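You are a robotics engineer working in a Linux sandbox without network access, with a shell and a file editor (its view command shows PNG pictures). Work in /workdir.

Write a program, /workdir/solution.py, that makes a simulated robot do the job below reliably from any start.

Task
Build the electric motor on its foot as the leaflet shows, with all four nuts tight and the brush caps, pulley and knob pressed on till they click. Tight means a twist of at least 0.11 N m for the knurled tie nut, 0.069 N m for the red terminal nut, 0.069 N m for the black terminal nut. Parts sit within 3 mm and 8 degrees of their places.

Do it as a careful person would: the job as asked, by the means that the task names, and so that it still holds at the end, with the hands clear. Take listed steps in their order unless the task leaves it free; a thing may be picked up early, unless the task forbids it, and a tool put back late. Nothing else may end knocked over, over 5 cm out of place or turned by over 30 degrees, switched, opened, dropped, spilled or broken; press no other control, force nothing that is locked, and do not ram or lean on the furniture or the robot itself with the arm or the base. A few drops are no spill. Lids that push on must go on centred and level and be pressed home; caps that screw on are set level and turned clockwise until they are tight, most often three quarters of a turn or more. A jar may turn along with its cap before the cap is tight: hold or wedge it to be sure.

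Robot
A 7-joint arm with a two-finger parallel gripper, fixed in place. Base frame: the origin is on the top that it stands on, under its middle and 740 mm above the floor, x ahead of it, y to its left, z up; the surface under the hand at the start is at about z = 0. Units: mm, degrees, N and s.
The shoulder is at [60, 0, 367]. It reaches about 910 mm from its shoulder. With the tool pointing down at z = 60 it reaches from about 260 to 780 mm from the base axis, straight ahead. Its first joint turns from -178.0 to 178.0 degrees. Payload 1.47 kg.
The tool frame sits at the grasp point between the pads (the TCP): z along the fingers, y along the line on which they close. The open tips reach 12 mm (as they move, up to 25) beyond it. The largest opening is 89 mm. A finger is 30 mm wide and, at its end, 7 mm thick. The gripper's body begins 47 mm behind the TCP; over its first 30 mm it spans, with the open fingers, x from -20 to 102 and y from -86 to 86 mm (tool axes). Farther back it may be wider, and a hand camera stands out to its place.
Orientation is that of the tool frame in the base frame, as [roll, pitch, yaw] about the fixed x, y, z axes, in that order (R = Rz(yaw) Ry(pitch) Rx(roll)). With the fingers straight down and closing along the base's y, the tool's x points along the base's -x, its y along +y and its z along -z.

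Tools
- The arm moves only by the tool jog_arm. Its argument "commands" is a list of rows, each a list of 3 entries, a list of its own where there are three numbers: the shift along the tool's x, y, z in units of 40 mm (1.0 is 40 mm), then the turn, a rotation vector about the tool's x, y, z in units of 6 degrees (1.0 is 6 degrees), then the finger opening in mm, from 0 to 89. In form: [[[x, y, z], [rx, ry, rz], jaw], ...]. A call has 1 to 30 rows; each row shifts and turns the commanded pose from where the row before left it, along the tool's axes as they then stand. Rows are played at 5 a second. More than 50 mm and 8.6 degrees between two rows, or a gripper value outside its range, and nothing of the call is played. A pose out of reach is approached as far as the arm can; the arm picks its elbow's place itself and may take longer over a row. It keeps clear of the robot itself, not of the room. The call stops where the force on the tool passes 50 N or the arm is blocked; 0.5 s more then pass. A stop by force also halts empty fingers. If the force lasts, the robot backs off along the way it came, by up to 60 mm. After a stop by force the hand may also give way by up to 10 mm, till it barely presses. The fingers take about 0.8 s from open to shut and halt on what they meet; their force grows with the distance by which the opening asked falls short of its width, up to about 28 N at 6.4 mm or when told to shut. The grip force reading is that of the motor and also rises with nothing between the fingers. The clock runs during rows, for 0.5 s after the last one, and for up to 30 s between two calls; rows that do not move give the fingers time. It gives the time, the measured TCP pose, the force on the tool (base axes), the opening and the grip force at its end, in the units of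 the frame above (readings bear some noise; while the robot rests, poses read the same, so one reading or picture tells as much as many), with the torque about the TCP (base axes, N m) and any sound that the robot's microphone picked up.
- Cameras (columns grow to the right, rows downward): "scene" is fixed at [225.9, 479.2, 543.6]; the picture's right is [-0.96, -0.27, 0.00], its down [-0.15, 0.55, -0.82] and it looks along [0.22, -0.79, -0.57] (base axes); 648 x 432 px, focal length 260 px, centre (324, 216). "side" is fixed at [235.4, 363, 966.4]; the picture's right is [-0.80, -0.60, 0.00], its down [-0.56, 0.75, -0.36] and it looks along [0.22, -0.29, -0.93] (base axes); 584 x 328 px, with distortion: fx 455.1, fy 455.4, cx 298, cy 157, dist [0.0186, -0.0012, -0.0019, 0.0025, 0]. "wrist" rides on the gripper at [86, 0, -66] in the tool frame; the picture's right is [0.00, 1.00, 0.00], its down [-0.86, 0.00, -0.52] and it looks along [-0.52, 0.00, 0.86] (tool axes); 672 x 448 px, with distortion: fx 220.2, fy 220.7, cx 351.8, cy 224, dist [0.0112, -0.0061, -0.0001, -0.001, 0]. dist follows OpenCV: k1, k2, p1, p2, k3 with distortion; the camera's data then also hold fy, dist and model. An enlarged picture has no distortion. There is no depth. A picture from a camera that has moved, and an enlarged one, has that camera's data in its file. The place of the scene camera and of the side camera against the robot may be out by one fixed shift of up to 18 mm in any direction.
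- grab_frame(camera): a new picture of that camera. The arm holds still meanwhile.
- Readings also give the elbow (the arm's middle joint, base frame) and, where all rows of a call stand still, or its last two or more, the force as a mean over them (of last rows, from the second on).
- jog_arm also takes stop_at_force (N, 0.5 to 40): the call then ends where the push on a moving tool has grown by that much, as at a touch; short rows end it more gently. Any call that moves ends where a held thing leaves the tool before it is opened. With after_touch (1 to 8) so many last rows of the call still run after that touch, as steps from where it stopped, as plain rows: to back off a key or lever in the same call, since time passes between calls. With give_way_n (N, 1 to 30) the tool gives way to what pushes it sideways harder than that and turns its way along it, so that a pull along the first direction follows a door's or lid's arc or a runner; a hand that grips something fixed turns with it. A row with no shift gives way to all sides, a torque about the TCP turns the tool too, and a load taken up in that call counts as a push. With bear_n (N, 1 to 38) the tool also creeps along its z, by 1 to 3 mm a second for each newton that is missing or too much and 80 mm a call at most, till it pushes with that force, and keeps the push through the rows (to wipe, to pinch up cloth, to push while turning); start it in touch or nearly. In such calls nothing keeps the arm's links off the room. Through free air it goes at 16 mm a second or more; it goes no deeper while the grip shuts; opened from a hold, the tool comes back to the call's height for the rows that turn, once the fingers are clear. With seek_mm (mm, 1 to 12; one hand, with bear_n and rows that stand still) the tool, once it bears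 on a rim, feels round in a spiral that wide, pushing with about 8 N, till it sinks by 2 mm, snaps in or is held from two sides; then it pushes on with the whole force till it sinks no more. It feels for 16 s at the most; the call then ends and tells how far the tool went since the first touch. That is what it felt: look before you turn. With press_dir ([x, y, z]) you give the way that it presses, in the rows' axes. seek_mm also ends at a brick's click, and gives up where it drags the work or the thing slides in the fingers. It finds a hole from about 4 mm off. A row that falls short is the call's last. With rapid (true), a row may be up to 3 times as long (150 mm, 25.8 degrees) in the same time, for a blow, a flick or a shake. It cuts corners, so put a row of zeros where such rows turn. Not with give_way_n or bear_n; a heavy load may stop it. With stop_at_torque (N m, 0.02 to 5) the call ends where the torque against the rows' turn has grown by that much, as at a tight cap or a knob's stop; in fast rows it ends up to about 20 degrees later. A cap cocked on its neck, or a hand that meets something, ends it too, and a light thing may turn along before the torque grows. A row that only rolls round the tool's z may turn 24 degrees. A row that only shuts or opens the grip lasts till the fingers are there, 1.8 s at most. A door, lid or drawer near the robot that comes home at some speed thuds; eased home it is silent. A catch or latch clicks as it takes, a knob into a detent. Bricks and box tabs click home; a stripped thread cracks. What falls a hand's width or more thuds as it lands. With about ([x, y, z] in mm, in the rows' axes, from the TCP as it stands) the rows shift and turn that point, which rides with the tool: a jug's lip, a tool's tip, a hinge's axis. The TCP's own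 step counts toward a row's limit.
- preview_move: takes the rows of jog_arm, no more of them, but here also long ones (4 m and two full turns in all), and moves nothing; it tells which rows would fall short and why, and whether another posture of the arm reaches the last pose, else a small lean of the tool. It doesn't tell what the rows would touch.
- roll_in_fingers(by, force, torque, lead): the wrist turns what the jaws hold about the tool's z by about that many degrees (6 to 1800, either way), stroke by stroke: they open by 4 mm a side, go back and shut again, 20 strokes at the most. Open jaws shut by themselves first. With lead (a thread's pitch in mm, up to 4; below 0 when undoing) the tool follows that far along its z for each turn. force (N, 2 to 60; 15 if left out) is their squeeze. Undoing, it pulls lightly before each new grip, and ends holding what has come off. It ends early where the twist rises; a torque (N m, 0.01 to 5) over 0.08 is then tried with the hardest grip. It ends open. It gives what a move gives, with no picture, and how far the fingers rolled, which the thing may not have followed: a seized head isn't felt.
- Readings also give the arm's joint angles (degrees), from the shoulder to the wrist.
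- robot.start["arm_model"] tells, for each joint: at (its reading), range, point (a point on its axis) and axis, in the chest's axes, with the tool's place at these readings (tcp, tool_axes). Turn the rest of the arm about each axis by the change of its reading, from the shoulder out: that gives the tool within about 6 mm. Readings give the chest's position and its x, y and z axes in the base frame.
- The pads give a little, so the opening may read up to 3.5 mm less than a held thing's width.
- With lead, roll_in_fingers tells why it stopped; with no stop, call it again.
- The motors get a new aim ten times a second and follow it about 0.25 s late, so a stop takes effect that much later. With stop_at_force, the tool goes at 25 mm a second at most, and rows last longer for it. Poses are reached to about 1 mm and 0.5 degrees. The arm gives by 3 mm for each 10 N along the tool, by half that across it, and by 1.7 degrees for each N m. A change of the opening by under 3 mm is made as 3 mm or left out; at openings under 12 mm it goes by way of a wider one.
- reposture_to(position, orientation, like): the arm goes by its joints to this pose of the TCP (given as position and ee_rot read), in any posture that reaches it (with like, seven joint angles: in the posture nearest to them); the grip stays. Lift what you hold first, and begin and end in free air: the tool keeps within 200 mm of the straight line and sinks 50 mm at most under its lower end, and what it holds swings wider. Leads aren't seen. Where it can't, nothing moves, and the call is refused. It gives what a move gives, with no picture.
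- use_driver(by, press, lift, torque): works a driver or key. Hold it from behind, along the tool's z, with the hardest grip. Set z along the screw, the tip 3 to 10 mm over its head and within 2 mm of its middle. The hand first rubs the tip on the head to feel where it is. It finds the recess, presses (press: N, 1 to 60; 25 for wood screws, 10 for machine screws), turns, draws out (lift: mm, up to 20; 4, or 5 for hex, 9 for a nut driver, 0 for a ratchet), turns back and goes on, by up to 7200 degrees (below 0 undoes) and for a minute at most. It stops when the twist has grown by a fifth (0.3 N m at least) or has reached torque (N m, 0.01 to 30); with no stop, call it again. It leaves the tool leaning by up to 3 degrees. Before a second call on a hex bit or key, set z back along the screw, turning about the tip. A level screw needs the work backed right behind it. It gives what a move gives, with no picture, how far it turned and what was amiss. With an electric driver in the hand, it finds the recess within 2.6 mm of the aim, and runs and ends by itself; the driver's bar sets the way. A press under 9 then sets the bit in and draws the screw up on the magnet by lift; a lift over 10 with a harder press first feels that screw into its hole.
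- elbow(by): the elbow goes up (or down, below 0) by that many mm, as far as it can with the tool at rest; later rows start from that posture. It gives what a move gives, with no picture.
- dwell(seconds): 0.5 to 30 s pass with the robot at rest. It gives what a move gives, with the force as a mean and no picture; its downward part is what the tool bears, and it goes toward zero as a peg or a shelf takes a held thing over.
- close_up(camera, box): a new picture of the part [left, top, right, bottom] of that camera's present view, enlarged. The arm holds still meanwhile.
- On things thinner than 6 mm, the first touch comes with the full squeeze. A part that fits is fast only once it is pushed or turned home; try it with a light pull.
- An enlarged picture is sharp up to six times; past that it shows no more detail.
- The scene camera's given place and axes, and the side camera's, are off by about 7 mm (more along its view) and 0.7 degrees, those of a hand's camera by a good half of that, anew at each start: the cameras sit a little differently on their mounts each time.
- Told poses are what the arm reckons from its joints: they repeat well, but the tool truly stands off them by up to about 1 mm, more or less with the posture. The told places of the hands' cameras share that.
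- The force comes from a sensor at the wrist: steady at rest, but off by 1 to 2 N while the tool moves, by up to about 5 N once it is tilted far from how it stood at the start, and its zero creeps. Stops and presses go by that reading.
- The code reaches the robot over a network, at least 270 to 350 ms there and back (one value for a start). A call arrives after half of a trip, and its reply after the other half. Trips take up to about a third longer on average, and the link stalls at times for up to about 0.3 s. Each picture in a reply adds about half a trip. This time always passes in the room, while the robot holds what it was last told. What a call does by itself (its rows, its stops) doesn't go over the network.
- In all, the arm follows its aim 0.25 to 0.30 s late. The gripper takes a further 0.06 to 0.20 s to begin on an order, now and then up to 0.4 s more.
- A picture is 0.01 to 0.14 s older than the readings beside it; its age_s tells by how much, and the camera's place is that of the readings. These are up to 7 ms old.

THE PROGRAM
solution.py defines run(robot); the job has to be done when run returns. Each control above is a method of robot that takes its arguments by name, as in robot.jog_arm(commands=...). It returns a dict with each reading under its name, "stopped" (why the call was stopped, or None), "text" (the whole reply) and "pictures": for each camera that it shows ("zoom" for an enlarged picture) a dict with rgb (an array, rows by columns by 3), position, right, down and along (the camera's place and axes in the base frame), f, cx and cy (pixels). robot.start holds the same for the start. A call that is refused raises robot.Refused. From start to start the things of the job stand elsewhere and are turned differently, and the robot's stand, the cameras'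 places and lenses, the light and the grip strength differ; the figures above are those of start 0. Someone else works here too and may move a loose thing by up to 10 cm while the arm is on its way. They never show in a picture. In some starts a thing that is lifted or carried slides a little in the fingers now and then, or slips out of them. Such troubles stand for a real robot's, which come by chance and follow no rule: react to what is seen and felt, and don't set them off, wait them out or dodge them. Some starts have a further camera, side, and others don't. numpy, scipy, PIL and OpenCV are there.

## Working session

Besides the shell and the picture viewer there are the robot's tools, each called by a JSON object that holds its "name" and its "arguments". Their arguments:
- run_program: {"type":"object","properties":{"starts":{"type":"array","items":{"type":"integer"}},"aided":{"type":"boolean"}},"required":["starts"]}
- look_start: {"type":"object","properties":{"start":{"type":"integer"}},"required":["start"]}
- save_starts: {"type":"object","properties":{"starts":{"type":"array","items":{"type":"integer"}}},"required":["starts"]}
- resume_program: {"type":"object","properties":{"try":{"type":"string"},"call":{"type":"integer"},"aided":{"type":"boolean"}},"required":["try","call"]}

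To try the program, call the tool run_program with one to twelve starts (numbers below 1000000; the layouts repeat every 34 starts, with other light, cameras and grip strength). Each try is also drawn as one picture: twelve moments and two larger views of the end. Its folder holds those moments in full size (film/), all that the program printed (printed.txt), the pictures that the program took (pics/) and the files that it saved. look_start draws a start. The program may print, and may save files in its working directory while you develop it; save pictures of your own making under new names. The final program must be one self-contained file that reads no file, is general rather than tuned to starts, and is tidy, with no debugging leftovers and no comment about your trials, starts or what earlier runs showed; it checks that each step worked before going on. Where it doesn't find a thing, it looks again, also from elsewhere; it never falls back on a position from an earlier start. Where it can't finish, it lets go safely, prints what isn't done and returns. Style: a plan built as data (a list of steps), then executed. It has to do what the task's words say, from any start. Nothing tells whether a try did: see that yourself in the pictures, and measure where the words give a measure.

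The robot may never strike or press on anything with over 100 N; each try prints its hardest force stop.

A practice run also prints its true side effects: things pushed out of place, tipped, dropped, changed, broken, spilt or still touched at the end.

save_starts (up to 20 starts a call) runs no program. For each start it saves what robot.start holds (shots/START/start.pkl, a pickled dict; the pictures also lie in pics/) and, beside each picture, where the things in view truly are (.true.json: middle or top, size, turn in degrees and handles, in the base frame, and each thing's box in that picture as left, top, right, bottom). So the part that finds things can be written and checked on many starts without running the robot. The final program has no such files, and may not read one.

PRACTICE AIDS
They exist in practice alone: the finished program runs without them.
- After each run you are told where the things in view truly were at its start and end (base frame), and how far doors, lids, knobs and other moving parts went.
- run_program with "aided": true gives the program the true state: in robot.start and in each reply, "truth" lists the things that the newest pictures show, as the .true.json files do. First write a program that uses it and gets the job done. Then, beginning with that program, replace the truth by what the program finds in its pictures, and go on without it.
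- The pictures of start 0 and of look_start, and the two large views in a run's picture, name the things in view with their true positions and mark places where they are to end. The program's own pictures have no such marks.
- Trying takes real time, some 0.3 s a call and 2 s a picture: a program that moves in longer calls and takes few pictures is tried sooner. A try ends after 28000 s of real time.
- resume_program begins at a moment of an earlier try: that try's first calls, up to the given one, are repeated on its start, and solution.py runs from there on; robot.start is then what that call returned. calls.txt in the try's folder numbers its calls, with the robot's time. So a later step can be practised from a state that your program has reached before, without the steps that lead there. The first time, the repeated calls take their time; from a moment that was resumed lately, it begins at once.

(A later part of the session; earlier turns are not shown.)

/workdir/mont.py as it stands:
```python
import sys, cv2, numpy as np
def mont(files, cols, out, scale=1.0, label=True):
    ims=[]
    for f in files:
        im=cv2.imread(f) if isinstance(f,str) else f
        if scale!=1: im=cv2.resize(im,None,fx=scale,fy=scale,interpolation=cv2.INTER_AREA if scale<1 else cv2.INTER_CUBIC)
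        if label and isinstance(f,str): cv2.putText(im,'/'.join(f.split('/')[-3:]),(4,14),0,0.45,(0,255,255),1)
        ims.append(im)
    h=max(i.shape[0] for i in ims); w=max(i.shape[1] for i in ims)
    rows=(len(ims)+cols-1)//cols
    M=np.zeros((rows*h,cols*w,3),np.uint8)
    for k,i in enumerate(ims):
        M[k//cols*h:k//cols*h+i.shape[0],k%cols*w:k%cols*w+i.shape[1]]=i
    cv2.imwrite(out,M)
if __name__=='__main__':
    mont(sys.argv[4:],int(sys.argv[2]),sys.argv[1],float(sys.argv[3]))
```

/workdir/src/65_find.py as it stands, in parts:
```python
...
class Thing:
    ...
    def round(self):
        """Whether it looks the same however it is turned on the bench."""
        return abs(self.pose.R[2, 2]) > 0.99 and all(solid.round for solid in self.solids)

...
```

```bash
cd /workdir && cat src/80_fitter.py src/90_main.py
```

```text
# ---------------------------------------------------------------- the handwork

class Fitter:
    """Carries out the steps of the plan."""

    TRIES = 12

    def __init__(self, arm, bench):
        self.arm, self.bench, self.linkage = arm, bench, arm.linkage
        self.held, self.in_hand, self.misfits = None, None, 0

    def carry_out(self, step):
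        part = None
        self.arm.sounds.clear()
        for _ in range(self.TRIES):
            try:
                if part not in self.bench.built:
                    part = self.set_part(step)
                if step.torque or step.click:
                    (self.screw if step.torque else self.press)(step, part)
                return
            except (Trouble, self.arm.robot.Refused) as trouble:
                print(f'The {step.part}: {trouble}.')
                self.withdraw(step)
        raise Trouble(f'the {step.part} could not be fitted')

    def goals(self, step):
        return turned_poses(step.part, self.bench.foot * flat(*step.at, step.rest))

    def set_part(self, step):
        """Fetches a part, by way of the bench if it has to be turned up, and sets it at its place."""
        bench = self.bench
        if self.held and (self.misfits > 1 or self.held.grip != GRIPS[step.part]):
            self.put_aside()
        for _ in range(5):
            if self.held:
                return self.insert(step)
            thing = bench.locate(step.part)
            if self.sits(step, thing, step.rest):
                bench.take(thing)
                bench.built.append(thing)
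                return thing
            move = choose_move(self.linkage, bench.room(thing), thing, self.goals(step))
            if not move:
                self.slide_out(thing, self.goals(step))
                continue
            hand, parking = move
            self.pick(thing, hand)
            if parking:
                self.park(parking)
        raise Trouble('it cannot be turned up')

    def touch(self, tool):
        """Brings the shut finger tips down on what is at this pose. Returns whether they met something."""
        arm = self.arm
        travel(arm, self.bench.room(), tool.raised(25), 0)
        if arm.play(tool.raised(5), None, step=4, stop_at_force=6):
            arm.play(tool.raised(-4), None, step=1, stop_at_force=4)
        return bool(arm.stopped)

    def slide_out(self, thing, goals):
        """Draws a thing into the open under the shut finger tips."""
        arm, bench = self.arm, self.bench
        bench.doubt(thing)
        slide = choose_slide(self.linkage, bench.room(thing), thing, goals)
        if self.touch(slide.tool):
            arm.bear(4, 5, arm.aim.shifted(slide.shift), None, step=2)
            thing.pose, thing.shunned = thing.pose.shifted(slide.shift), []
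        arm.back_off(20)

    def clear_of(self, thing, tool):
        """Poses up from the tool's till the open fingers are well above the thing."""
        body = hand_around(thing.grip)
        rise = max(35, thing.pose(skin_of(thing.kind))[:, 2].max() - tool(body)[:, 2].min() + 10)
        return way_up(self.linkage, self.bench.room(thing), tool, tool.p[2] + rise, body)

    def pick(self, thing, hand):
        arm, bench = self.arm, self.bench
        travel(arm, bench.room(), self.clear_of(thing, thing.pose * hand)[-1], thing.grip.width + thing.grip.play)
        turning = 0 if thing.round else 5
        fit = bench.fit(thing, [bench.picture_of(thing, 30)], [3, 3, 0, 0, 0, turning], 4)
        if fit.support < 0.27:
            bench.doubt(thing)
            raise Trouble('it is not where it was')
        thing.pose = fit.pose
        try:
            self.close_on(thing, thing.pose * hand)
        except Trouble:
            thing.shunned.append(thing.pose * hand)
            bench.doubt(thing)
            raise
        thing.pose = bench.fit(thing, [bench.picture_of(thing)], [1, 1, 0, 0, 0, turning], 1.5).pose
        bench.take(thing)
        self.held, self.in_hand, self.misfits = thing, arm.tool.inverse() * thing.pose, 0
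        if not arm.play(arm.aim.raised(12), step=4, stop_at_force=15):
            raise Trouble('it does not come up with the hand')

    def close_on(self, thing, tool):
        """Lowers the open fingers around a thing and shuts them. Where the thing lies low, they feel for the ground."""
        arm, width = self.arm, thing.grip.width
        way = self.clear_of(thing, tool)[::-1]
        feeling = self.bench.room(thing).around(tool(hand_around(thing.grip)), 1.0) < 0
        stretch = max(tip_reach(width) - tip_reach(width + thing.grip.play), 0) * -tool.R[2, 2]
        arm.go(way[0], None)
        if arm.play(*way[1:], tool.raised(3 * feeling), None, step=4, stop_at_force=6) and feeling:
            arm.play(tool.raised(-4.5 - stretch), None, step=0.7, stop_at_force=3)
        if not arm.stopped:
            arm.settle(tool, 0.6)
        elif arm.tool.p[2] < tool.p[2] + 1.8:
            arm.back_off(0.6 + stretch)
        else:
            raise Trouble('the fingers met something')
        if tool.apart(arm.tool)[0] > 6:
            raise Trouble('the hand does not get to it')
        arm.go(max(width - 8, 0), None, bound=True)
        if abs(arm.gap - width) > 2.5:
            raise Trouble('the fingers did not close on it')

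    def carry(self, pose):
        """Brings the held part to this pose, then looks whether it has slid down in the fingers and allows for it."""
        arm, bench, part = self.arm, self.bench, self.held
        travel(arm, bench.room(), pose * self.in_hand.inverse(), load=self.in_hand(skin_of(part.kind)))
        part.pose = arm.tool * self.in_hand
        rise, clarity = bench.gauge(part, bench.picture_of(part, 40), -16, 3)
        if clarity > 0.4 and rise < -1.9:
            self.in_hand = arm.tool.inverse() * part.pose.raised(rise)

    def let_go(self, pose):
        """Opens the fingers and draws them away from the part, which is then expected at this pose."""
        arm, part = self.arm, self.held
        arm.go(arm.gap + OPEN_TO_LEAVE, None, bound=True)
        self.held, part.pose, part.unsure, part.shunned = None, pose, True, []
        self.bench.loose.append(part)
        arm.go(*self.clear_of(part, arm.aim), None, step=12)

    def park(self, pose):
        """Sets the held part down on the bench."""
        arm, kind = self.arm, self.held.kind
        self.carry(pose.raised(22))
        tool, fall = pose * self.in_hand.inverse(), pose(skin_of(kind))[:, 2].min()
        if arm.play(tool.raised(4), None, step=3, stop_at_force=5):
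            arm.play(tool.raised(-fall - 3), None, step=0.7, stop_at_force=3)
        self.mind_hold()
        arm.back_off(0.5)
        self.let_go(come_to_rest(kind, pose))

    def put_aside(self):
        part, hand, room = self.held, self.in_hand.inverse(), self.bench.room()
        tilt = min((0, 90, 180), key=lambda tilt: set_down(part, hand, tilt)[1])
        pose = next(parkings(self.linkage, room, part, hand, tilt, parking_spots(self.linkage, room, part)), None)
        if pose is None:
            raise Trouble('there is no room to set it down')
        self.park(pose)

    def holding(self):
        return self.held and abs(self.arm.gap - self.held.grip.width) < 2.5

    def mind_hold(self):
        if not self.holding():
            raise Trouble('it slipped out of the fingers')

    def insert(self, step):
        arm, bench, part = self.arm, self.bench, self.held
        self.misfits += 1
        goal = easiest_goal(self.linkage, bench.room(), part.grip, self.in_hand.inverse(), self.goals(step))[1]
        if goal is None:
            raise Trouble('the hand has no room at its place')
        way_in = step.entry - step.rest
        self.carry(goal.raised(way_in + 20))
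        tool, first = goal * self.in_hand.inverse(), np.zeros(3)
        if part.kind == 'brush plate':
            shaft = next(thing for thing in bench.built if thing.kind == 'armature')
            first = vec((shaft.pose([0, 0, 86]) - goal.p)[:2], 0)
        if arm.play(tool.shifted(first).raised(way_in + 4), None, step=4, stop_at_force=6):
            arm.settle(tool.shifted(first).raised(way_in + 4))
        if first.any():
            self.thread(tool.p[2] + way_in - 6, 2.5, 0)
            arm.go(tool.raised(way_in - 8), step=1, bound=True)
        fastened = step.torque or step.click
        self.thread(tool.p[2], min(2.5, 0.6 * way_in), 1.5 if fastened or step.rest == step.seat else 0)
        self.let_go(goal)
        bench.take(part)
        bench.built.append(part)
        self.check(step, part, step.rest if fastened else step.seat)
        return part

    def thread(self, height, short, beyond):
        """Lowers the held part till the tool is at most this short of the height. Where it stops, it feels round."""
        arm = self.arm
        for seek in (2, 3, 4, None):
            arm.play(arm.aim.at_height(height - beyond), None, step=1, stop_at_force=4)
            self.mind_hold()
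            if arm.tool.p[2] < height + short:
                return
            if seek:
                arm.bear(4, 3, seek_mm=seek)
        raise Trouble('it does not go on')

    def sits(self, step, thing, highest):
        *at, height = self.bench.foot.inside(thing.pose.p)
        return thing.pose.lean < 6 and np.hypot(*np.subtract(at, step.at)) < 2 and step.seat - 2 < height < highest + 2

    def check(self, step, part, height):
        """Looks whether the part sits at its place and height, from several sides if one picture leaves doubt."""
        bench = self.bench
        part.pose, part.unsure = part.pose.at_height(height), False
        view = bench.picture_of(part, 30)
        if part.kind == 'armature':
            part.pose = bench.fit(part, [view], [0.3, 0.3, 0.3, 3, 3, 0], 4).pose
        rise, clarity = bench.gauge(part, view, -5, 10)
        if clarity > 0.3 and abs(rise) < 2:
            return
        due = part.pose
        if bench.examine(part) and self.sits(step, part, height):
            part.pose = due
            return
        bench.built.remove(part)
        bench.loose.append(part)
        part.unsure = True
        raise Trouble('it does not sit at its place')

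    def screw(self, step, nut):
        arm, bench, opening = self.arm, self.bench, nut.grip.width + OPEN_TO_LEAVE
        stroke = choose_stroke(self.linkage, bench.room(nut), nut.grip, nut.pose.at_height(step.seat))
        travel(arm, bench.room(), stroke[0].raised(25), opening)
        if not arm.play(stroke[0], None, step=4, stop_at_force=6):
            raise Trouble('the fingers met something')
        tight = self.tighten(nut.grip.width, stroke, step.torque)
        arm.go(opening, arm.aim.raised(30), None, step=12)
        self.check(step, nut, step.seat)
        if not tight:
            raise Trouble('it does not get tight')

    def tighten(self, width, stroke, torque):
        """Turns a nut down till two strokes in a row end at the torque, firms it up slowly and tries it once more."""
        arm, creep = self.arm, [stroke[0].towards(stroke[4], share) for share in spread(0.06, 1, 0.06)]
        stages = [(stroke[1::2], torque), (stroke[1:], torque), *[(creep, 1.35 * torque)] * 2, (stroke[1:], torque)]
        turned, stage = 0, 0
        while stage < len(stages) and turned < 4000:
            arm.go(0, None, bound=True)
            if abs(arm.gap - width) > 2.5:
                break
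            path, limit = stages[stage]
            arm.play(*path, stop_at_torque=limit)
            stage = stage + 1 if arm.stopped or path is creep else 0
            reached = int(np.argmin([hand.apart(arm.tool)[1] for hand in stroke]))
            turned += 5 * max(reached, 1)
            arm.go(width + OPEN_TO_LEAVE, *stroke[:reached][::-2], stroke[0])
        return stage == len(stages)

    def clicked(self):
        return any('snap' in sound for sound in self.arm.sounds)

    def press(self, step, part):
        """Presses on the part's top with the shut finger tips, harder and harder, till it clicks."""
        arm, bench = self.arm, self.bench
        tool = choose_push(self.linkage, bench.room(part), part.pose([0, 0, skin_of(part.kind)[:, 2].max()]))
        for force in (12, 18, 24, 30, 36) if self.touch(tool) else ():
            if not self.clicked():
                arm.bear(force, 8)
        arm.back_off(20)
        arm.go(part.grip.width + OPEN_TO_LEAVE, None)
        self.check(step, part, step.seat)
        if not self.clicked():
            raise Trouble('it does not click')

    def withdraw(self, step=None):
        """Takes the hand up and away from its work, with the part if it still holds one that comes along."""
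        arm, bench = self.arm, self.bench
        arm.play(None, None, bound=True)
        if self.holding():
            arm.play(arm.aim.raised(15), None, step=3, stop_at_force=15)
        if self.held and (arm.stopped or not self.holding()):
            self.lose(step)
        if not self.held and arm.jaw < arm.gap - 1:
            arm.play(arm.gap + OPEN_TO_LEAVE, None, bound=True)
        body = hand_points(round(arm.gap), round(arm.gap))
        arm.play(*way_up(self.linkage, bench.room(), arm.tool, max(arm.tool.p[2] + 20, 180), body), None, step=12)
        if self.held and not self.holding():
            self.lose(step)

    def lose(self, step):
        """Notes where the part that has left the hand may be: stuck, down its pin, back in its block or nearby."""
        part, self.held, home = self.held, None, self.bench.taken[-1]
        part.pose, part.unsure = self.arm.tool * self.in_hand, True
        if abs(self.arm.gap - part.grip.width) < 2.5:
            self.bench.loose.append(part)
        elif step and np.linalg.norm((part.pose.p - self.goals(step)[0].p)[:2]) < 4:
            part.pose = part.pose.at_height(step.rest)
            self.bench.loose.append(part)
        elif in_block(home) and np.linalg.norm((part.pose.p - home.pose.p)[:2]) < 30:
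            part.pose = home.pose
            self.bench.loose.append(part)
        else:
            self.bench.miss(part.pose.p)

    def finish(self):
        """Leaves the hand empty and clear of everything."""
        try:
            if self.held:
                self.put_aside()
        except Trouble as trouble:
            print(f'The part in the hand: {trouble}.')
        self.withdraw()
def run(robot):
    arm, fitter, done = Arm(robot), None, 0
    try:
        fitter = Fitter(arm, Bench(arm, Eye(robot, arm)))
        for step in PLAN:
            fitter.carry_out(step)
            done += 1
        print('The motor is built.')
    except (Trouble, robot.Refused) as trouble:
        print(f'Stopped, as {trouble}. Not done: {", ".join(step.part for step in PLAN[done:])}.')
    if fitter:
        fitter.finish()
```

```bash
cd /workdir && ls runs/068_start229/pics | head -5; ls runs/068_start229/pics | wc -l; ls runs/068_start229/pics | grep -E "^(25[0-9]|26[0-9]|27[0-9])" | head -40; grep -n "^#2[5-7][0-9] " runs/068_start229/calls_full.txt | grep close_up | cut -c1-120; sed -n 1,5p runs/068_start229/calls.txt; cat dev/x_slip.py
```

```text
000_scene.json
000_scene.png
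000_side.json
000_side.png
000_wrist.json
774
253_zoom.json
253_zoom.png
257_zoom.json
257_zoom.png
262_zoom.json
262_zoom.png
270_zoom.json
270_zoom.png
274_zoom.json
274_zoom.png
446:#252 close_up {'camera': 'wrist', 'box': [296.32, 199.86, 408.32, 274.53]}
453:#256 close_up {'camera': 'wrist', 'box': [294.71, 226.61, 406.71, 301.27]}
472:#266 close_up {'camera': 'wrist', 'box': [219.8, 0.0, 506.43, 191.09]}
479:#270 close_up {'camera': 'wrist', 'box': [156.91, 0.0, 467.71, 207.2]}
486:#274 close_up {'camera': 'wrist', 'box': [229.68, 0.0, 494.53, 176.57]}
493:#278 close_up {'camera': 'wrist', 'box': [239.48, 45.17, 474.85, 202.08]}
1 5.0 s close_up
2 6.5 s jog_arm
3 12.1 s reposture_to
4 12.5 s close_up
5 14.7 s reposture_to
# practice only: lets parts fall somewhere on their way, as a slip would
Fitter.TRIES=6; P_DROP=.3; NEAR=.25; SKIP_SCREW=True
_carry=Fitter.carry; _done=set()
def _carry2(f,pose):
    arm,b=f.arm,f.bench; i=_S['i']; R=np.random.default_rng(int(abs(b.foot.p[0]*1000))+i)
    if i in _done or R.random()>(P_DROP(i) if callable(P_DROP) else P_DROP): return _carry(f,pose)
    _done.add(i); goal=pose*f.in_hand.inverse(); load=f.in_hand(skin_of(f.held.kind))
    up,down=plan_route(arm,b.room(),goal,np.vstack([hand_points(round(arm.gap)+1,round(arm.gap)),load]))
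    arm.go(*up[2::2],up[-1]); J=postures_between(arm.joints,f.linkage.posture(down[0]))
    path=[f.linkage.place(J[0]+s*(J[-1]-J[0]))[0] for s in np.linspace(0,1,60)]
    d=np.array([np.linalg.norm((p.p-path[-1].p)[:2]) for p in path])
    k=int(np.argmin(abs(d-R.uniform(0,min(90,d[0]) if R.random()<NEAR else d[0])))); k=min(k,58)
    arm.swing(path[k]); way=unit(path[-1].p-path[k].p)*min(R.uniform(5,40),d[k])
    rows,g=arm.rows([arm.aim.shifted(way)],max(np.linalg.norm(way)/4,.1)); w=arm.gap
    for r in rows: r[2]=min(w+25,89)
    arm.read(arm.robot.jog_arm(commands=rows)); arm.aim=arm.tool; arm.play(max(w-8,0),None,None)
    tr('SAB drop',f.held.kind,b.foot.inside((arm.tool*f.in_hand).p).round())
    raise Trouble('the arm was held up on its way')
Fitter.carry=_carry2
_co=Fitter.carry_out
def _co2(f,step): _S['i']=PLAN.index(step); _co(f,step)
Fitter.carry_out=_co2
if SKIP_SCREW: Fitter.screw=lambda f,step,nut:None
```

View /workdir/runs/068_start229/o/028_brass_spacer_pick.jpg

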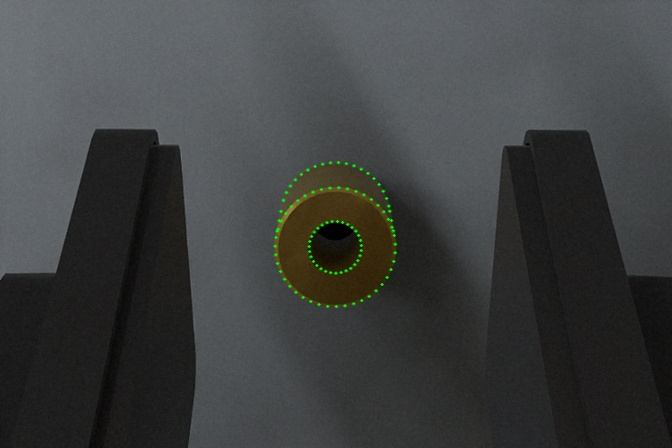

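```bash
cd /workdir && ls runs/068_start229/pics | grep png | sed -n '/^257/,/^300/p' | head -12; cd runs/068_start229/pics && python3 /workdir/mont.py /workdir/v/m229.png 3 0.6 $(ls *_zoom.png | sed -n '/^257/,$p' | head -6); cd /workdir; python3 - <<'E'
import json,glob,numpy as np
for f in sorted(glob.glob('runs/068_start229/pics/*_zoom.json'))[:400]:
    n=int(f.split('/')[-1].split('_')[0])
    if 255<n<420:
        d=json.load(open(f))
        p=np.array([922,189,8.])-np.array(d['position'])
        z=p@np.array(d['along']); u=d['cx']+d['f']*(p@np.array(d['right']))/z; v=d['cy']+d['f']*(p@np.array(d['down']))/z
        if 0<u<672 and 0<v<448: print(f,round(u),round(v))
E
```

```text
257_zoom.png
262_zoom.png
270_zoom.png
274_zoom.png
281_zoom.png
286_zoom.png
294_zoom.png
298_zoom.png
309_zoom.png
313_zoom.png
317_zoom.png
321_zoom.png
```

```bash
cd /workdir; python3 - <<'E'
import json,glob,numpy as np
fs=sorted(glob.glob('runs/068_start229/pics/*_zoom.json'),key=lambda f:int(f.split('/')[-1].split('_')[0]))
print(len(fs))
for f in fs:
    n=int(f.split('/')[-1].split('_')[0])
    d=json.load(open(f))
    for nm,P in (('new',[922,189,8.]),('old',[837,172,8.])):
        p=np.array(P)-np.array(d['position'])
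        z=p@np.array(d['along']); u=d['cx']+d['f']*(p@np.array(d['right']))/z; v=d['cy']+d['f']*(p@np.array(d['down']))/z
        if 0<u<672 and 0<v<448 and n<700 and z>0: print(nm,f,round(u),round(v))
E
cat src/60_room.py; sed -n 1,200p src/65_find.py
```

```text
384
old runs/068_start229/pics/033_zoom.json 625 212
old runs/068_start229/pics/038_zoom.json 453 131
old runs/068_start229/pics/043_zoom.json 321 99
old runs/068_start229/pics/298_zoom.json 338 246
old runs/068_start229/pics/309_zoom.json 465 140
old runs/068_start229/pics/313_zoom.json 342 136
old runs/068_start229/pics/317_zoom.json 179 116
old runs/068_start229/pics/321_zoom.json 362 35
old runs/068_start229/pics/339_zoom.json 522 64
old runs/068_start229/pics/343_zoom.json 320 176
old runs/068_start229/pics/377_zoom.json 622 210
old runs/068_start229/pics/381_zoom.json 453 135
old runs/068_start229/pics/385_zoom.json 321 102
old runs/068_start229/pics/531_zoom.json 505 177
old runs/068_start229/pics/637_zoom.json 624 202
old runs/068_start229/pics/641_zoom.json 452 133
old runs/068_start229/pics/645_zoom.json 320 100
# ---------------------------------------------------------------- room for the hand

SKY, LEAFLET_TOP, WALL = 330.0, 275.0, 400
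STAND = [Solid(slab(284, 354), 73, 102, (0, 45)), Solid(112, 0, 75),
         Solid(55, 100, 120, (-113, 172)), Solid(38, 100, 900, (-113, 172))]
ROBOT = STAND + [Solid(65, 100, 120, (60, 0)), Solid(55, 100, 300, (60, 0)), Solid(88, 290, 450, (60, 0))]


def disc(radius):
    span = np.arange(-np.floor(radius), radius + 0.01)
    return (np.linalg.norm(lattice(span, span), axis=-1) <= radius + 0.3).astype(np.uint8)


class Room:
    """How high things stand around the foot, millimetre by millimetre, and where the robot's stand is."""

    CORNER, SIZE, MARGINS = np.array([-640, -520]), (1280, 1040), (12, 6, 3, 1.5, 0)

    def __init__(self, foot, ground=LEAFLET_TOP, bodies=()):
        """ground holds the heights of what has no model, bodies are (pose, solids) pairs."""
        self.foot = foot
        heights = np.zeros(self.SIZE, np.float32) + ground
        heights[:, WALL - self.CORNER[1]:] = 2000
        for pose, solids in bodies:
            place = foot.inverse() * pose
            for solid in solids:
                if place.lean < 5:
                    cover = self.cover(place(with_z(solid.corners, solid.high)))
                    np.maximum(heights, place.p[2] + solid.high, out=heights, where=cover)
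                else:
                    points = place(solid.skin(0.7))
                    np.maximum.at(heights, self.cells(points), points[:, 2])
        self.levels = [cv2.dilate(heights, disc(margin)) for margin in self.MARGINS]

    @classmethod
    def cells(cls, points):
        return tuple(np.clip(np.round(points[:, :2] - cls.CORNER).astype(int), 0, np.array(cls.SIZE) - 1).T)

    @classmethod
    def cover(cls, outline):
        corners = ((outline[:, 1::-1] - cls.CORNER[::-1]) * 8).astype(np.int32)
        return cv2.fillPoly(np.zeros(cls.SIZE, np.uint8), [corners], 1, shift=3) > 0

    def around(self, points, headroom=0.4, fixed=ROBOT):
        """The widest margin that is free around these points; below 0, how deep they reach into something."""
        near = points[(np.abs(points[:, :2] - [0, 45]) < [185, 205]).all(1)]
        to_stand = min(solid.distance(near).min() for solid in fixed) if len(near) else np.inf
        points = self.foot.inside(points)
        cells, lowest = self.cells(points), points[:, 2] - headroom
        for margin, level in zip(self.MARGINS, self.levels):
            depth = max((level[cells] - lowest).max(), margin - to_stand)
            if depth <= 0:
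                return margin
        return -depth

    def free_spots(self, reach):
        """Points of the bare bench, each with the distance to the nearest thing, where that is over reach."""
        clear = cv2.distanceTransform(np.uint8(self.levels[-1] == 0), cv2.DIST_L2, 5)
        spots = with_z(lattice(spread(-400, 300, 20), spread(-260, 200, 20)).reshape(-1, 2), 0)
        spots, clear = self.foot(spots), clear[self.cells(spots)]
        clear = np.minimum(clear, STAND[0].beyond(spots[:, :2]) - 60)
        return spots[clear > reach], clear[clear > reach]

    def along(self, poses, body, headroom=0.4):
        return min([self.around(pose(body), headroom) for pose in poses], default=self.MARGINS[0])


def surroundings(foot, bodies):
    """The cells of the room's map at and close around these (pose, solids) pairs."""
    heights = Room(foot, 0, bodies).levels[0]
    return (heights > 0) & (heights < SKY)


def way_up(linkage, room, pose, height, body):
    """Poses from this one up to the height: straight up where there is room, else drawing back along the fingers."""
    back, ways = pose.R[:2, 2] / min(pose.R[2, 2], -0.5), []
    rises = spread(0, max(height - pose.p[2], 0), 12)[1:]
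    wanted = min(room.around(pose(body)), 3)
    for slant in (0, 1, 2):
        shifts = with_z(slant * back * np.clip(rises - 6, 0, 130)[:, None], rises)
        way = [linkage.within_reach(pose.shifted(shift)) for shift in shifts]
        ways.append((room.along(way, body), -slant, way))
        if ways[-1][0] >= wanted or np.linalg.norm(back) < 0.1:
            break
    return max(ways)[2]


def approachable(linkage, room, tool, body):
    """Whether the arm can come down to this pose."""
    low = linkage.posture(tool)
    if low is None or room.around(linkage.forearm(low), 0, STAND) < -4:
        return False
    way = way_up(linkage, room, tool, tool.p[2] + 120, body)
    above = linkage.posture(way[-1])
    return room.along(way, body) >= 0 and above is not None and room.around(linkage.forearm(above), 16, STAND) > -4


def plan_route(arm, room, goal, body):
    """Poses up from the hand and down to the goal, no higher than it takes to swing the body's points across."""
    linkage, start, routes = arm.linkage, arm.aim, []
    lowest = max(start.p[2], goal.p[2])
    for height in spread(lowest, max(lowest, SKY + 40), 20):
        up = [start] + way_up(linkage, room, start, height, body)
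        down = way_up(linkage, room, goal, height, body)[::-1] + [goal]
        first, last = linkage.posture(up[-1], arm.joints), linkage.posture(down[0])
        if first is None or last is None:
            continue
        postures = postures_between(first, last)
        margin = min(room.along([linkage.place(joints)[0] for joints in postures], body, 16),
                     *[room.around(linkage.forearm(joints), 16, STAND) for joints in postures])
        routes.append((margin, -height, up, down))
        if margin >= room.MARGINS[0]:
            break
    if not routes or max(routes)[0] < -8:
        raise Trouble('the way is blocked')
    return max(routes)[2:]


def travel(arm, room, goal, opening=None, load=None):
    """Brings the hand up, across and down to the goal: empty with this opening, or holding the load's points."""
    widths = np.round([arm.gap, arm.gap if opening is None else opening])
    body = hand_points(widths.max() + 1, widths.min())
    up, down = plan_route(arm, room, goal, body if load is None else np.vstack([body, load]))
    arm.go(*up[2::2], up[-1], *([] if opening is None else [opening]))
    arm.swing(down[0])
    arm.go(*down[2::2], goal, None)
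# ---------------------------------------------------------------- finding things in pictures

class Thing:
    """A part of the kit and where it is. An unsure one wants a closer look; shunned are the holds that failed on it."""

    def __init__(self, kind, pose, unsure=False):
        self.kind, self.pose, self.solids, self.unsure = kind, pose, SHAPES[kind], unsure
        self.grip, self.shunned = GRIPS.get(kind), []

    @property
    def body(self):
        return self.pose, self.solids

    @property
    def middle(self):
        return self.pose(skin_of(self.kind).mean(0))

    @property
    def round(self):
        """Whether it looks the same however it is turned on the bench."""
        return abs(self.pose.R[2, 2]) > 0.99 and all(solid.round for solid in self.solids)

    @property
    def upright(self):
        return self.pose.lean < 1

    def shadow(self):
        """Its outline on the bench."""
        return Solid(cv2.convexHull(np.float32(self.pose(skin_of(self.kind))[:, :2]))[:, 0], 0, 0)

    def repeats(self, other):
        return (self.kind == other.kind and np.linalg.norm(self.middle - other.middle) < 3
                and abs(self.pose.R[:, 2] @ other.pose.R[:, 2]) > 0.95)

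    def clashes(self, bodies, slack=2.2):
        """Whether it would reach deeper than slack into the bench or into one of these (pose, solids) pairs."""
        skin = self.pose(skin_of(self.kind))
        depths = [solid.depth(pose.inside(skin)) for pose, solids in bodies for solid in solids]
        return skin[:, 2].min() < -slack or np.mean(np.max(depths, 0, initial=0) > slack) > 0.03

    def overlaps(self, other):
        """Whether the two would take up the same room."""
        for one, two in ((self, other), (other, self)):
            points = two.pose.inside(0.75 * one.pose(skin_of(one.kind)) + 0.25 * one.middle)
            if np.mean(np.min([solid.distance(points) for solid in two.solids], 0) < 0.4) > 0.3:
                return True
        return False


@lru_cache(maxsize=None)
def skin_of(kind):
    step = max(solid.radius for solid in SHAPES[kind]) ** 0.5 * 0.8
    return np.vstack([solid.skin(step) for solid in SHAPES[kind]])


def resting(kind, tilt=(0, 0), level=0.0):
    """The pose of a thing tilted by this rotation vector with its lowest point on the level."""
    axes = turn(vec(tilt[:2], 0))
    return Pose((level - (skin_of(kind) @ axes[2]).min()) * UP, axes)


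def end_for_end(kind, pose, shift=0):
    """The pose in which a part takes up the same room with its ends changed over."""
    return pose * Pose((skin_of(kind)[:, 2].max() + shift) * UP, turn([0, 180, 0]))


def bodies_near(thing, bodies):
    """Those of the (pose, solids) pairs that might hide a part of this thing."""
    return [(pose, solids) for pose, solids in bodies if np.linalg.norm(pose.p - thing.pose.p) < 170]


class Mosaic:
    """A stretch of the bench from above, a cell to the millimetre, put together from several close-ups."""

    def __init__(self, foot, views, bench):
        self.foot, self.views, self.bench = foot, views, bench
        spans = np.vstack([self.footprint(view, 0) for view in views])
        self.corner = np.maximum(spans.min(0), Room.CORNER).astype(int)
        self.size = np.minimum(spans.max(0), Room.CORNER + Room.SIZE).astype(int) - self.corner
        self.sights = [self.sight(view) for view in views]

    @staticmethod
    def frame(view):
        return np.float32([[0, 0], [1, 0], [1, 1], [0, 1]] * (view.size - 1))

    def footprint(self, view, z):
        return self.foot.inside(view.on_level(self.frame(view), z))[:, :2]

    def laid_flat(self, view, image, z):
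        """The cells that a picture covers at this height, and the image in them."""
        outline = self.footprint(view, z) - self.corner
        low = np.clip(outline.min(0), 0, self.size - 8).astype(int)
        high = np.clip(outline.max(0), low + 8, self.size).astype(int)
        mapping = cv2.getPerspectiveTransform(self.frame(view), np.float32(outline - low)[:, ::-1].copy())
        return tuple(map(slice, low, high)), cv2.warpPerspective(image, mapping, (high - low)[::-1].tolist())

    @staticmethod
    def sight(view):
        """Which pixels look past the hand and the robot's stand."""
        pixels = lattice(*[spread(0, side - 1, 8) for side in view.size[::-1]])[..., ::-1]
        blocked = hidden(view.on_level(pixels.reshape(-1, 2), 1), view.eye, view.screens + [(Pose(), ROBOT)], 1.0)
        sight = cv2.resize(np.float32(~blocked.reshape(pixels.shape[:2])), view.size.tolist())
        return cv2.erode(sight, disc(5), borderValue=0)

    @lru_cache(maxsize=8)
    def field(self, z):
        """The field of the edges that lie at this height."""
        total, count = np.zeros(self.size, np.complex64), np.zeros(self.size, np.float32)
        for view, sight in zip(self.views, self.sights):
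            cells, tone = self.laid_flat(view, view.tone(0.8), z)
            seen = self.laid_flat(view, sight, z)[1]
            total[cells] += seen * edge_field(tone)
            count[cells] += seen
        return smoothed(total / np.maximum(count, 1), 0.9)

    def seeds(self, kind, rest, where, count):
        """The poses of a thing, resting so and within the mask where, whose outline from above is seen best."""
        solids, eye = SHAPES[kind], rest.inside(5000 * UP)
        reach = np.linalg.norm(rest(skin_of(kind))[:, :2], axis=1).max()
        edges = [edge for solid in solids for edge in solid.edges(eye, max(2, reach / 9))]
        points, ways = np.vstack([edge[0] for edge in edges]), np.vstack([edge[1] for edge in edges]) @ rest.R.T
        keep = ~hidden(points, eye, [(Pose(), solids)]) & (np.abs(ways[:, 2]) < 0.8)
        points, ways = rest(points[keep]), ways[keep]
        turning = not Thing(kind, rest).round
        stride = 2 if turning else 1
        cells = np.argwhere(where[::stride, ::stride]) * stride
        levels = 4 * np.round(points[:, 2] / 4 - 0.01)
        fields, row = {z: self.field(z) for z in set(levels)}, [self.size[1], 1]
        spots, best, best_yaw = cells @ row, -1.0, 0.0
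        for yaw in np.arange(0, 360, min(180 / reach, 12) if turning else 360):
            score = 0
            for z, point, way in zip(levels, points @ spin(yaw).T, unit(ways[:, :2]) @ spin(yaw)[:2, :2].T):
                edge = fields[z].take(spots + int(np.round(point[:2]) @ row), mode='clip')
                score = score + (edge * np.complex64(complex(way[1], way[0]) ** 2)).real
            best_yaw, best = np.where(score > best, yaw, best_yaw), np.maximum(best, score)
        found = []
        while len(found) < count and np.max(best, initial=0) > 0.04 * len(points):
            top = best.argmax()
            found.append((best[top], Thing(kind, self.foot * flat(*cells[top] + self.corner, 0, best_yaw[top]) * rest)))
            best = np.where(np.linalg.norm(cells - cells[top], axis=1) < 9, 0, best)
        return found

    def candidates(self, kind, rest, where, count):
        """Likely things of a kind that rest in this way, each with its likeness from 0 to 1."""
        seeds = self.seeds(kind, rest, where, count)
        if kind == 'carbon brush':
            seeds += [(score, Thing(kind, end_for_end(kind, thing.pose))) for score, thing in seeds]
        seeds = [(thing, score, best_views(self.views, thing.middle)) for score, thing in seeds]
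        seeds = [(score * looks(thing, views, self.bench), thing, views) for thing, score, views in seeds if views]
        return [(self.rate(thing, views), thing) for _, thing, views in sorted(seeds, key=lambda seed: -seed[0])[:5]]

    def rate(self, thing, views):
        """Sets the thing where the pictures have it, and tells its likeness."""
        freedom = [2, 2, 0, 0, 0, 0 if thing.round else 4]
        fits = [fit_edges([view], thing.solids, thing.pose, freedom, (2.5, 1.5, 0.8)) for view in views]
        thing.pose = max(fits, key=lambda fit: fit.support).pose
        return np.mean([fit.support for fit in fits]) * looks(thing, views, self.bench)

    def bears_out(self, thing):
        """Whether the thing is still there, as far as these pictures can tell."""
        views = best_views(self.views, thing.middle)
        return not views or self.rate(Thing(thing.kind, thing.pose), views) > 0.2

    def sightings(self, kinds, rests, where, level=0, count=30):
        """The candidates for things of these kinds that rest on this level in a slice of their ways."""
        return [entry for kind in sorted(set(kinds)) for tilt, rise in RESTS[kind][rests]
                for entry in self.candidates(kind, resting(kind, tilt, level + rise), where, count)]

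    def scrutinise(self, thing, bodies):
        """Sets a thing where the pictures have it, at any tilt among these bodies, and tells its likeness."""
        views, screens = best_views(self.views, thing.middle), bodies_near(thing, bodies)
        if not views:
            return 0.0
        thing.pose = fit_edges(views, thing.solids, thing.pose, [2, 2, 2, 4, 4, 4], (2.5, 1.5, 0.8), screens).pose
        sharp = np.hstack([sharpness(view, thing.solids, thing.pose, screens)[0] for view in views])
        return sharp.sum() / (len(sharp) + 60) * paint_match(thing, views, self.bench, 0.5)

    def find(self, wanted, known, doubted, within, needed):
        """Things of the wanted kinds (a list, with repeats) within a mask, apart from known and doubted ones.

        Clear sightings on the bench come first, then faint ones of standing things. One of the needed kind is
        then taken however it lies, also on top of others.
        """
        def accept(pool, least):
            for likeness, thing in sorted(pool, key=lambda entry: -entry[0]):
                if (likeness > least and thing.kind in wanted and not any(map(thing.overlaps, known + found))
                        and not any(map(thing.repeats, doubted))):
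                    thing.unsure = least < clear or not thing.upright
                    wanted.remove(thing.kind)
                    found.append(thing)

        wanted, found, clear = list(wanted), [], 0.45
        window = tuple(map(slice, self.corner - Room.CORNER, self.corner - Room.CORNER + self.size))
        marked = within[window] & (cv2.dilate(np.uint8(np.abs(self.field(12)) > 0.15), disc(20)) > 0)
        on_bench = marked & ~(Room.cover(FOOT[0].corners) | Room.cover(FOOT[2].corners))[window]
        standing = self.sightings(wanted, slice(1), on_bench)
        accept(standing, clear)
        accept(self.sightings(wanted, slice(1, None), on_bench), clear)
        accept(standing, 0.25)
        if needed in wanted:
```

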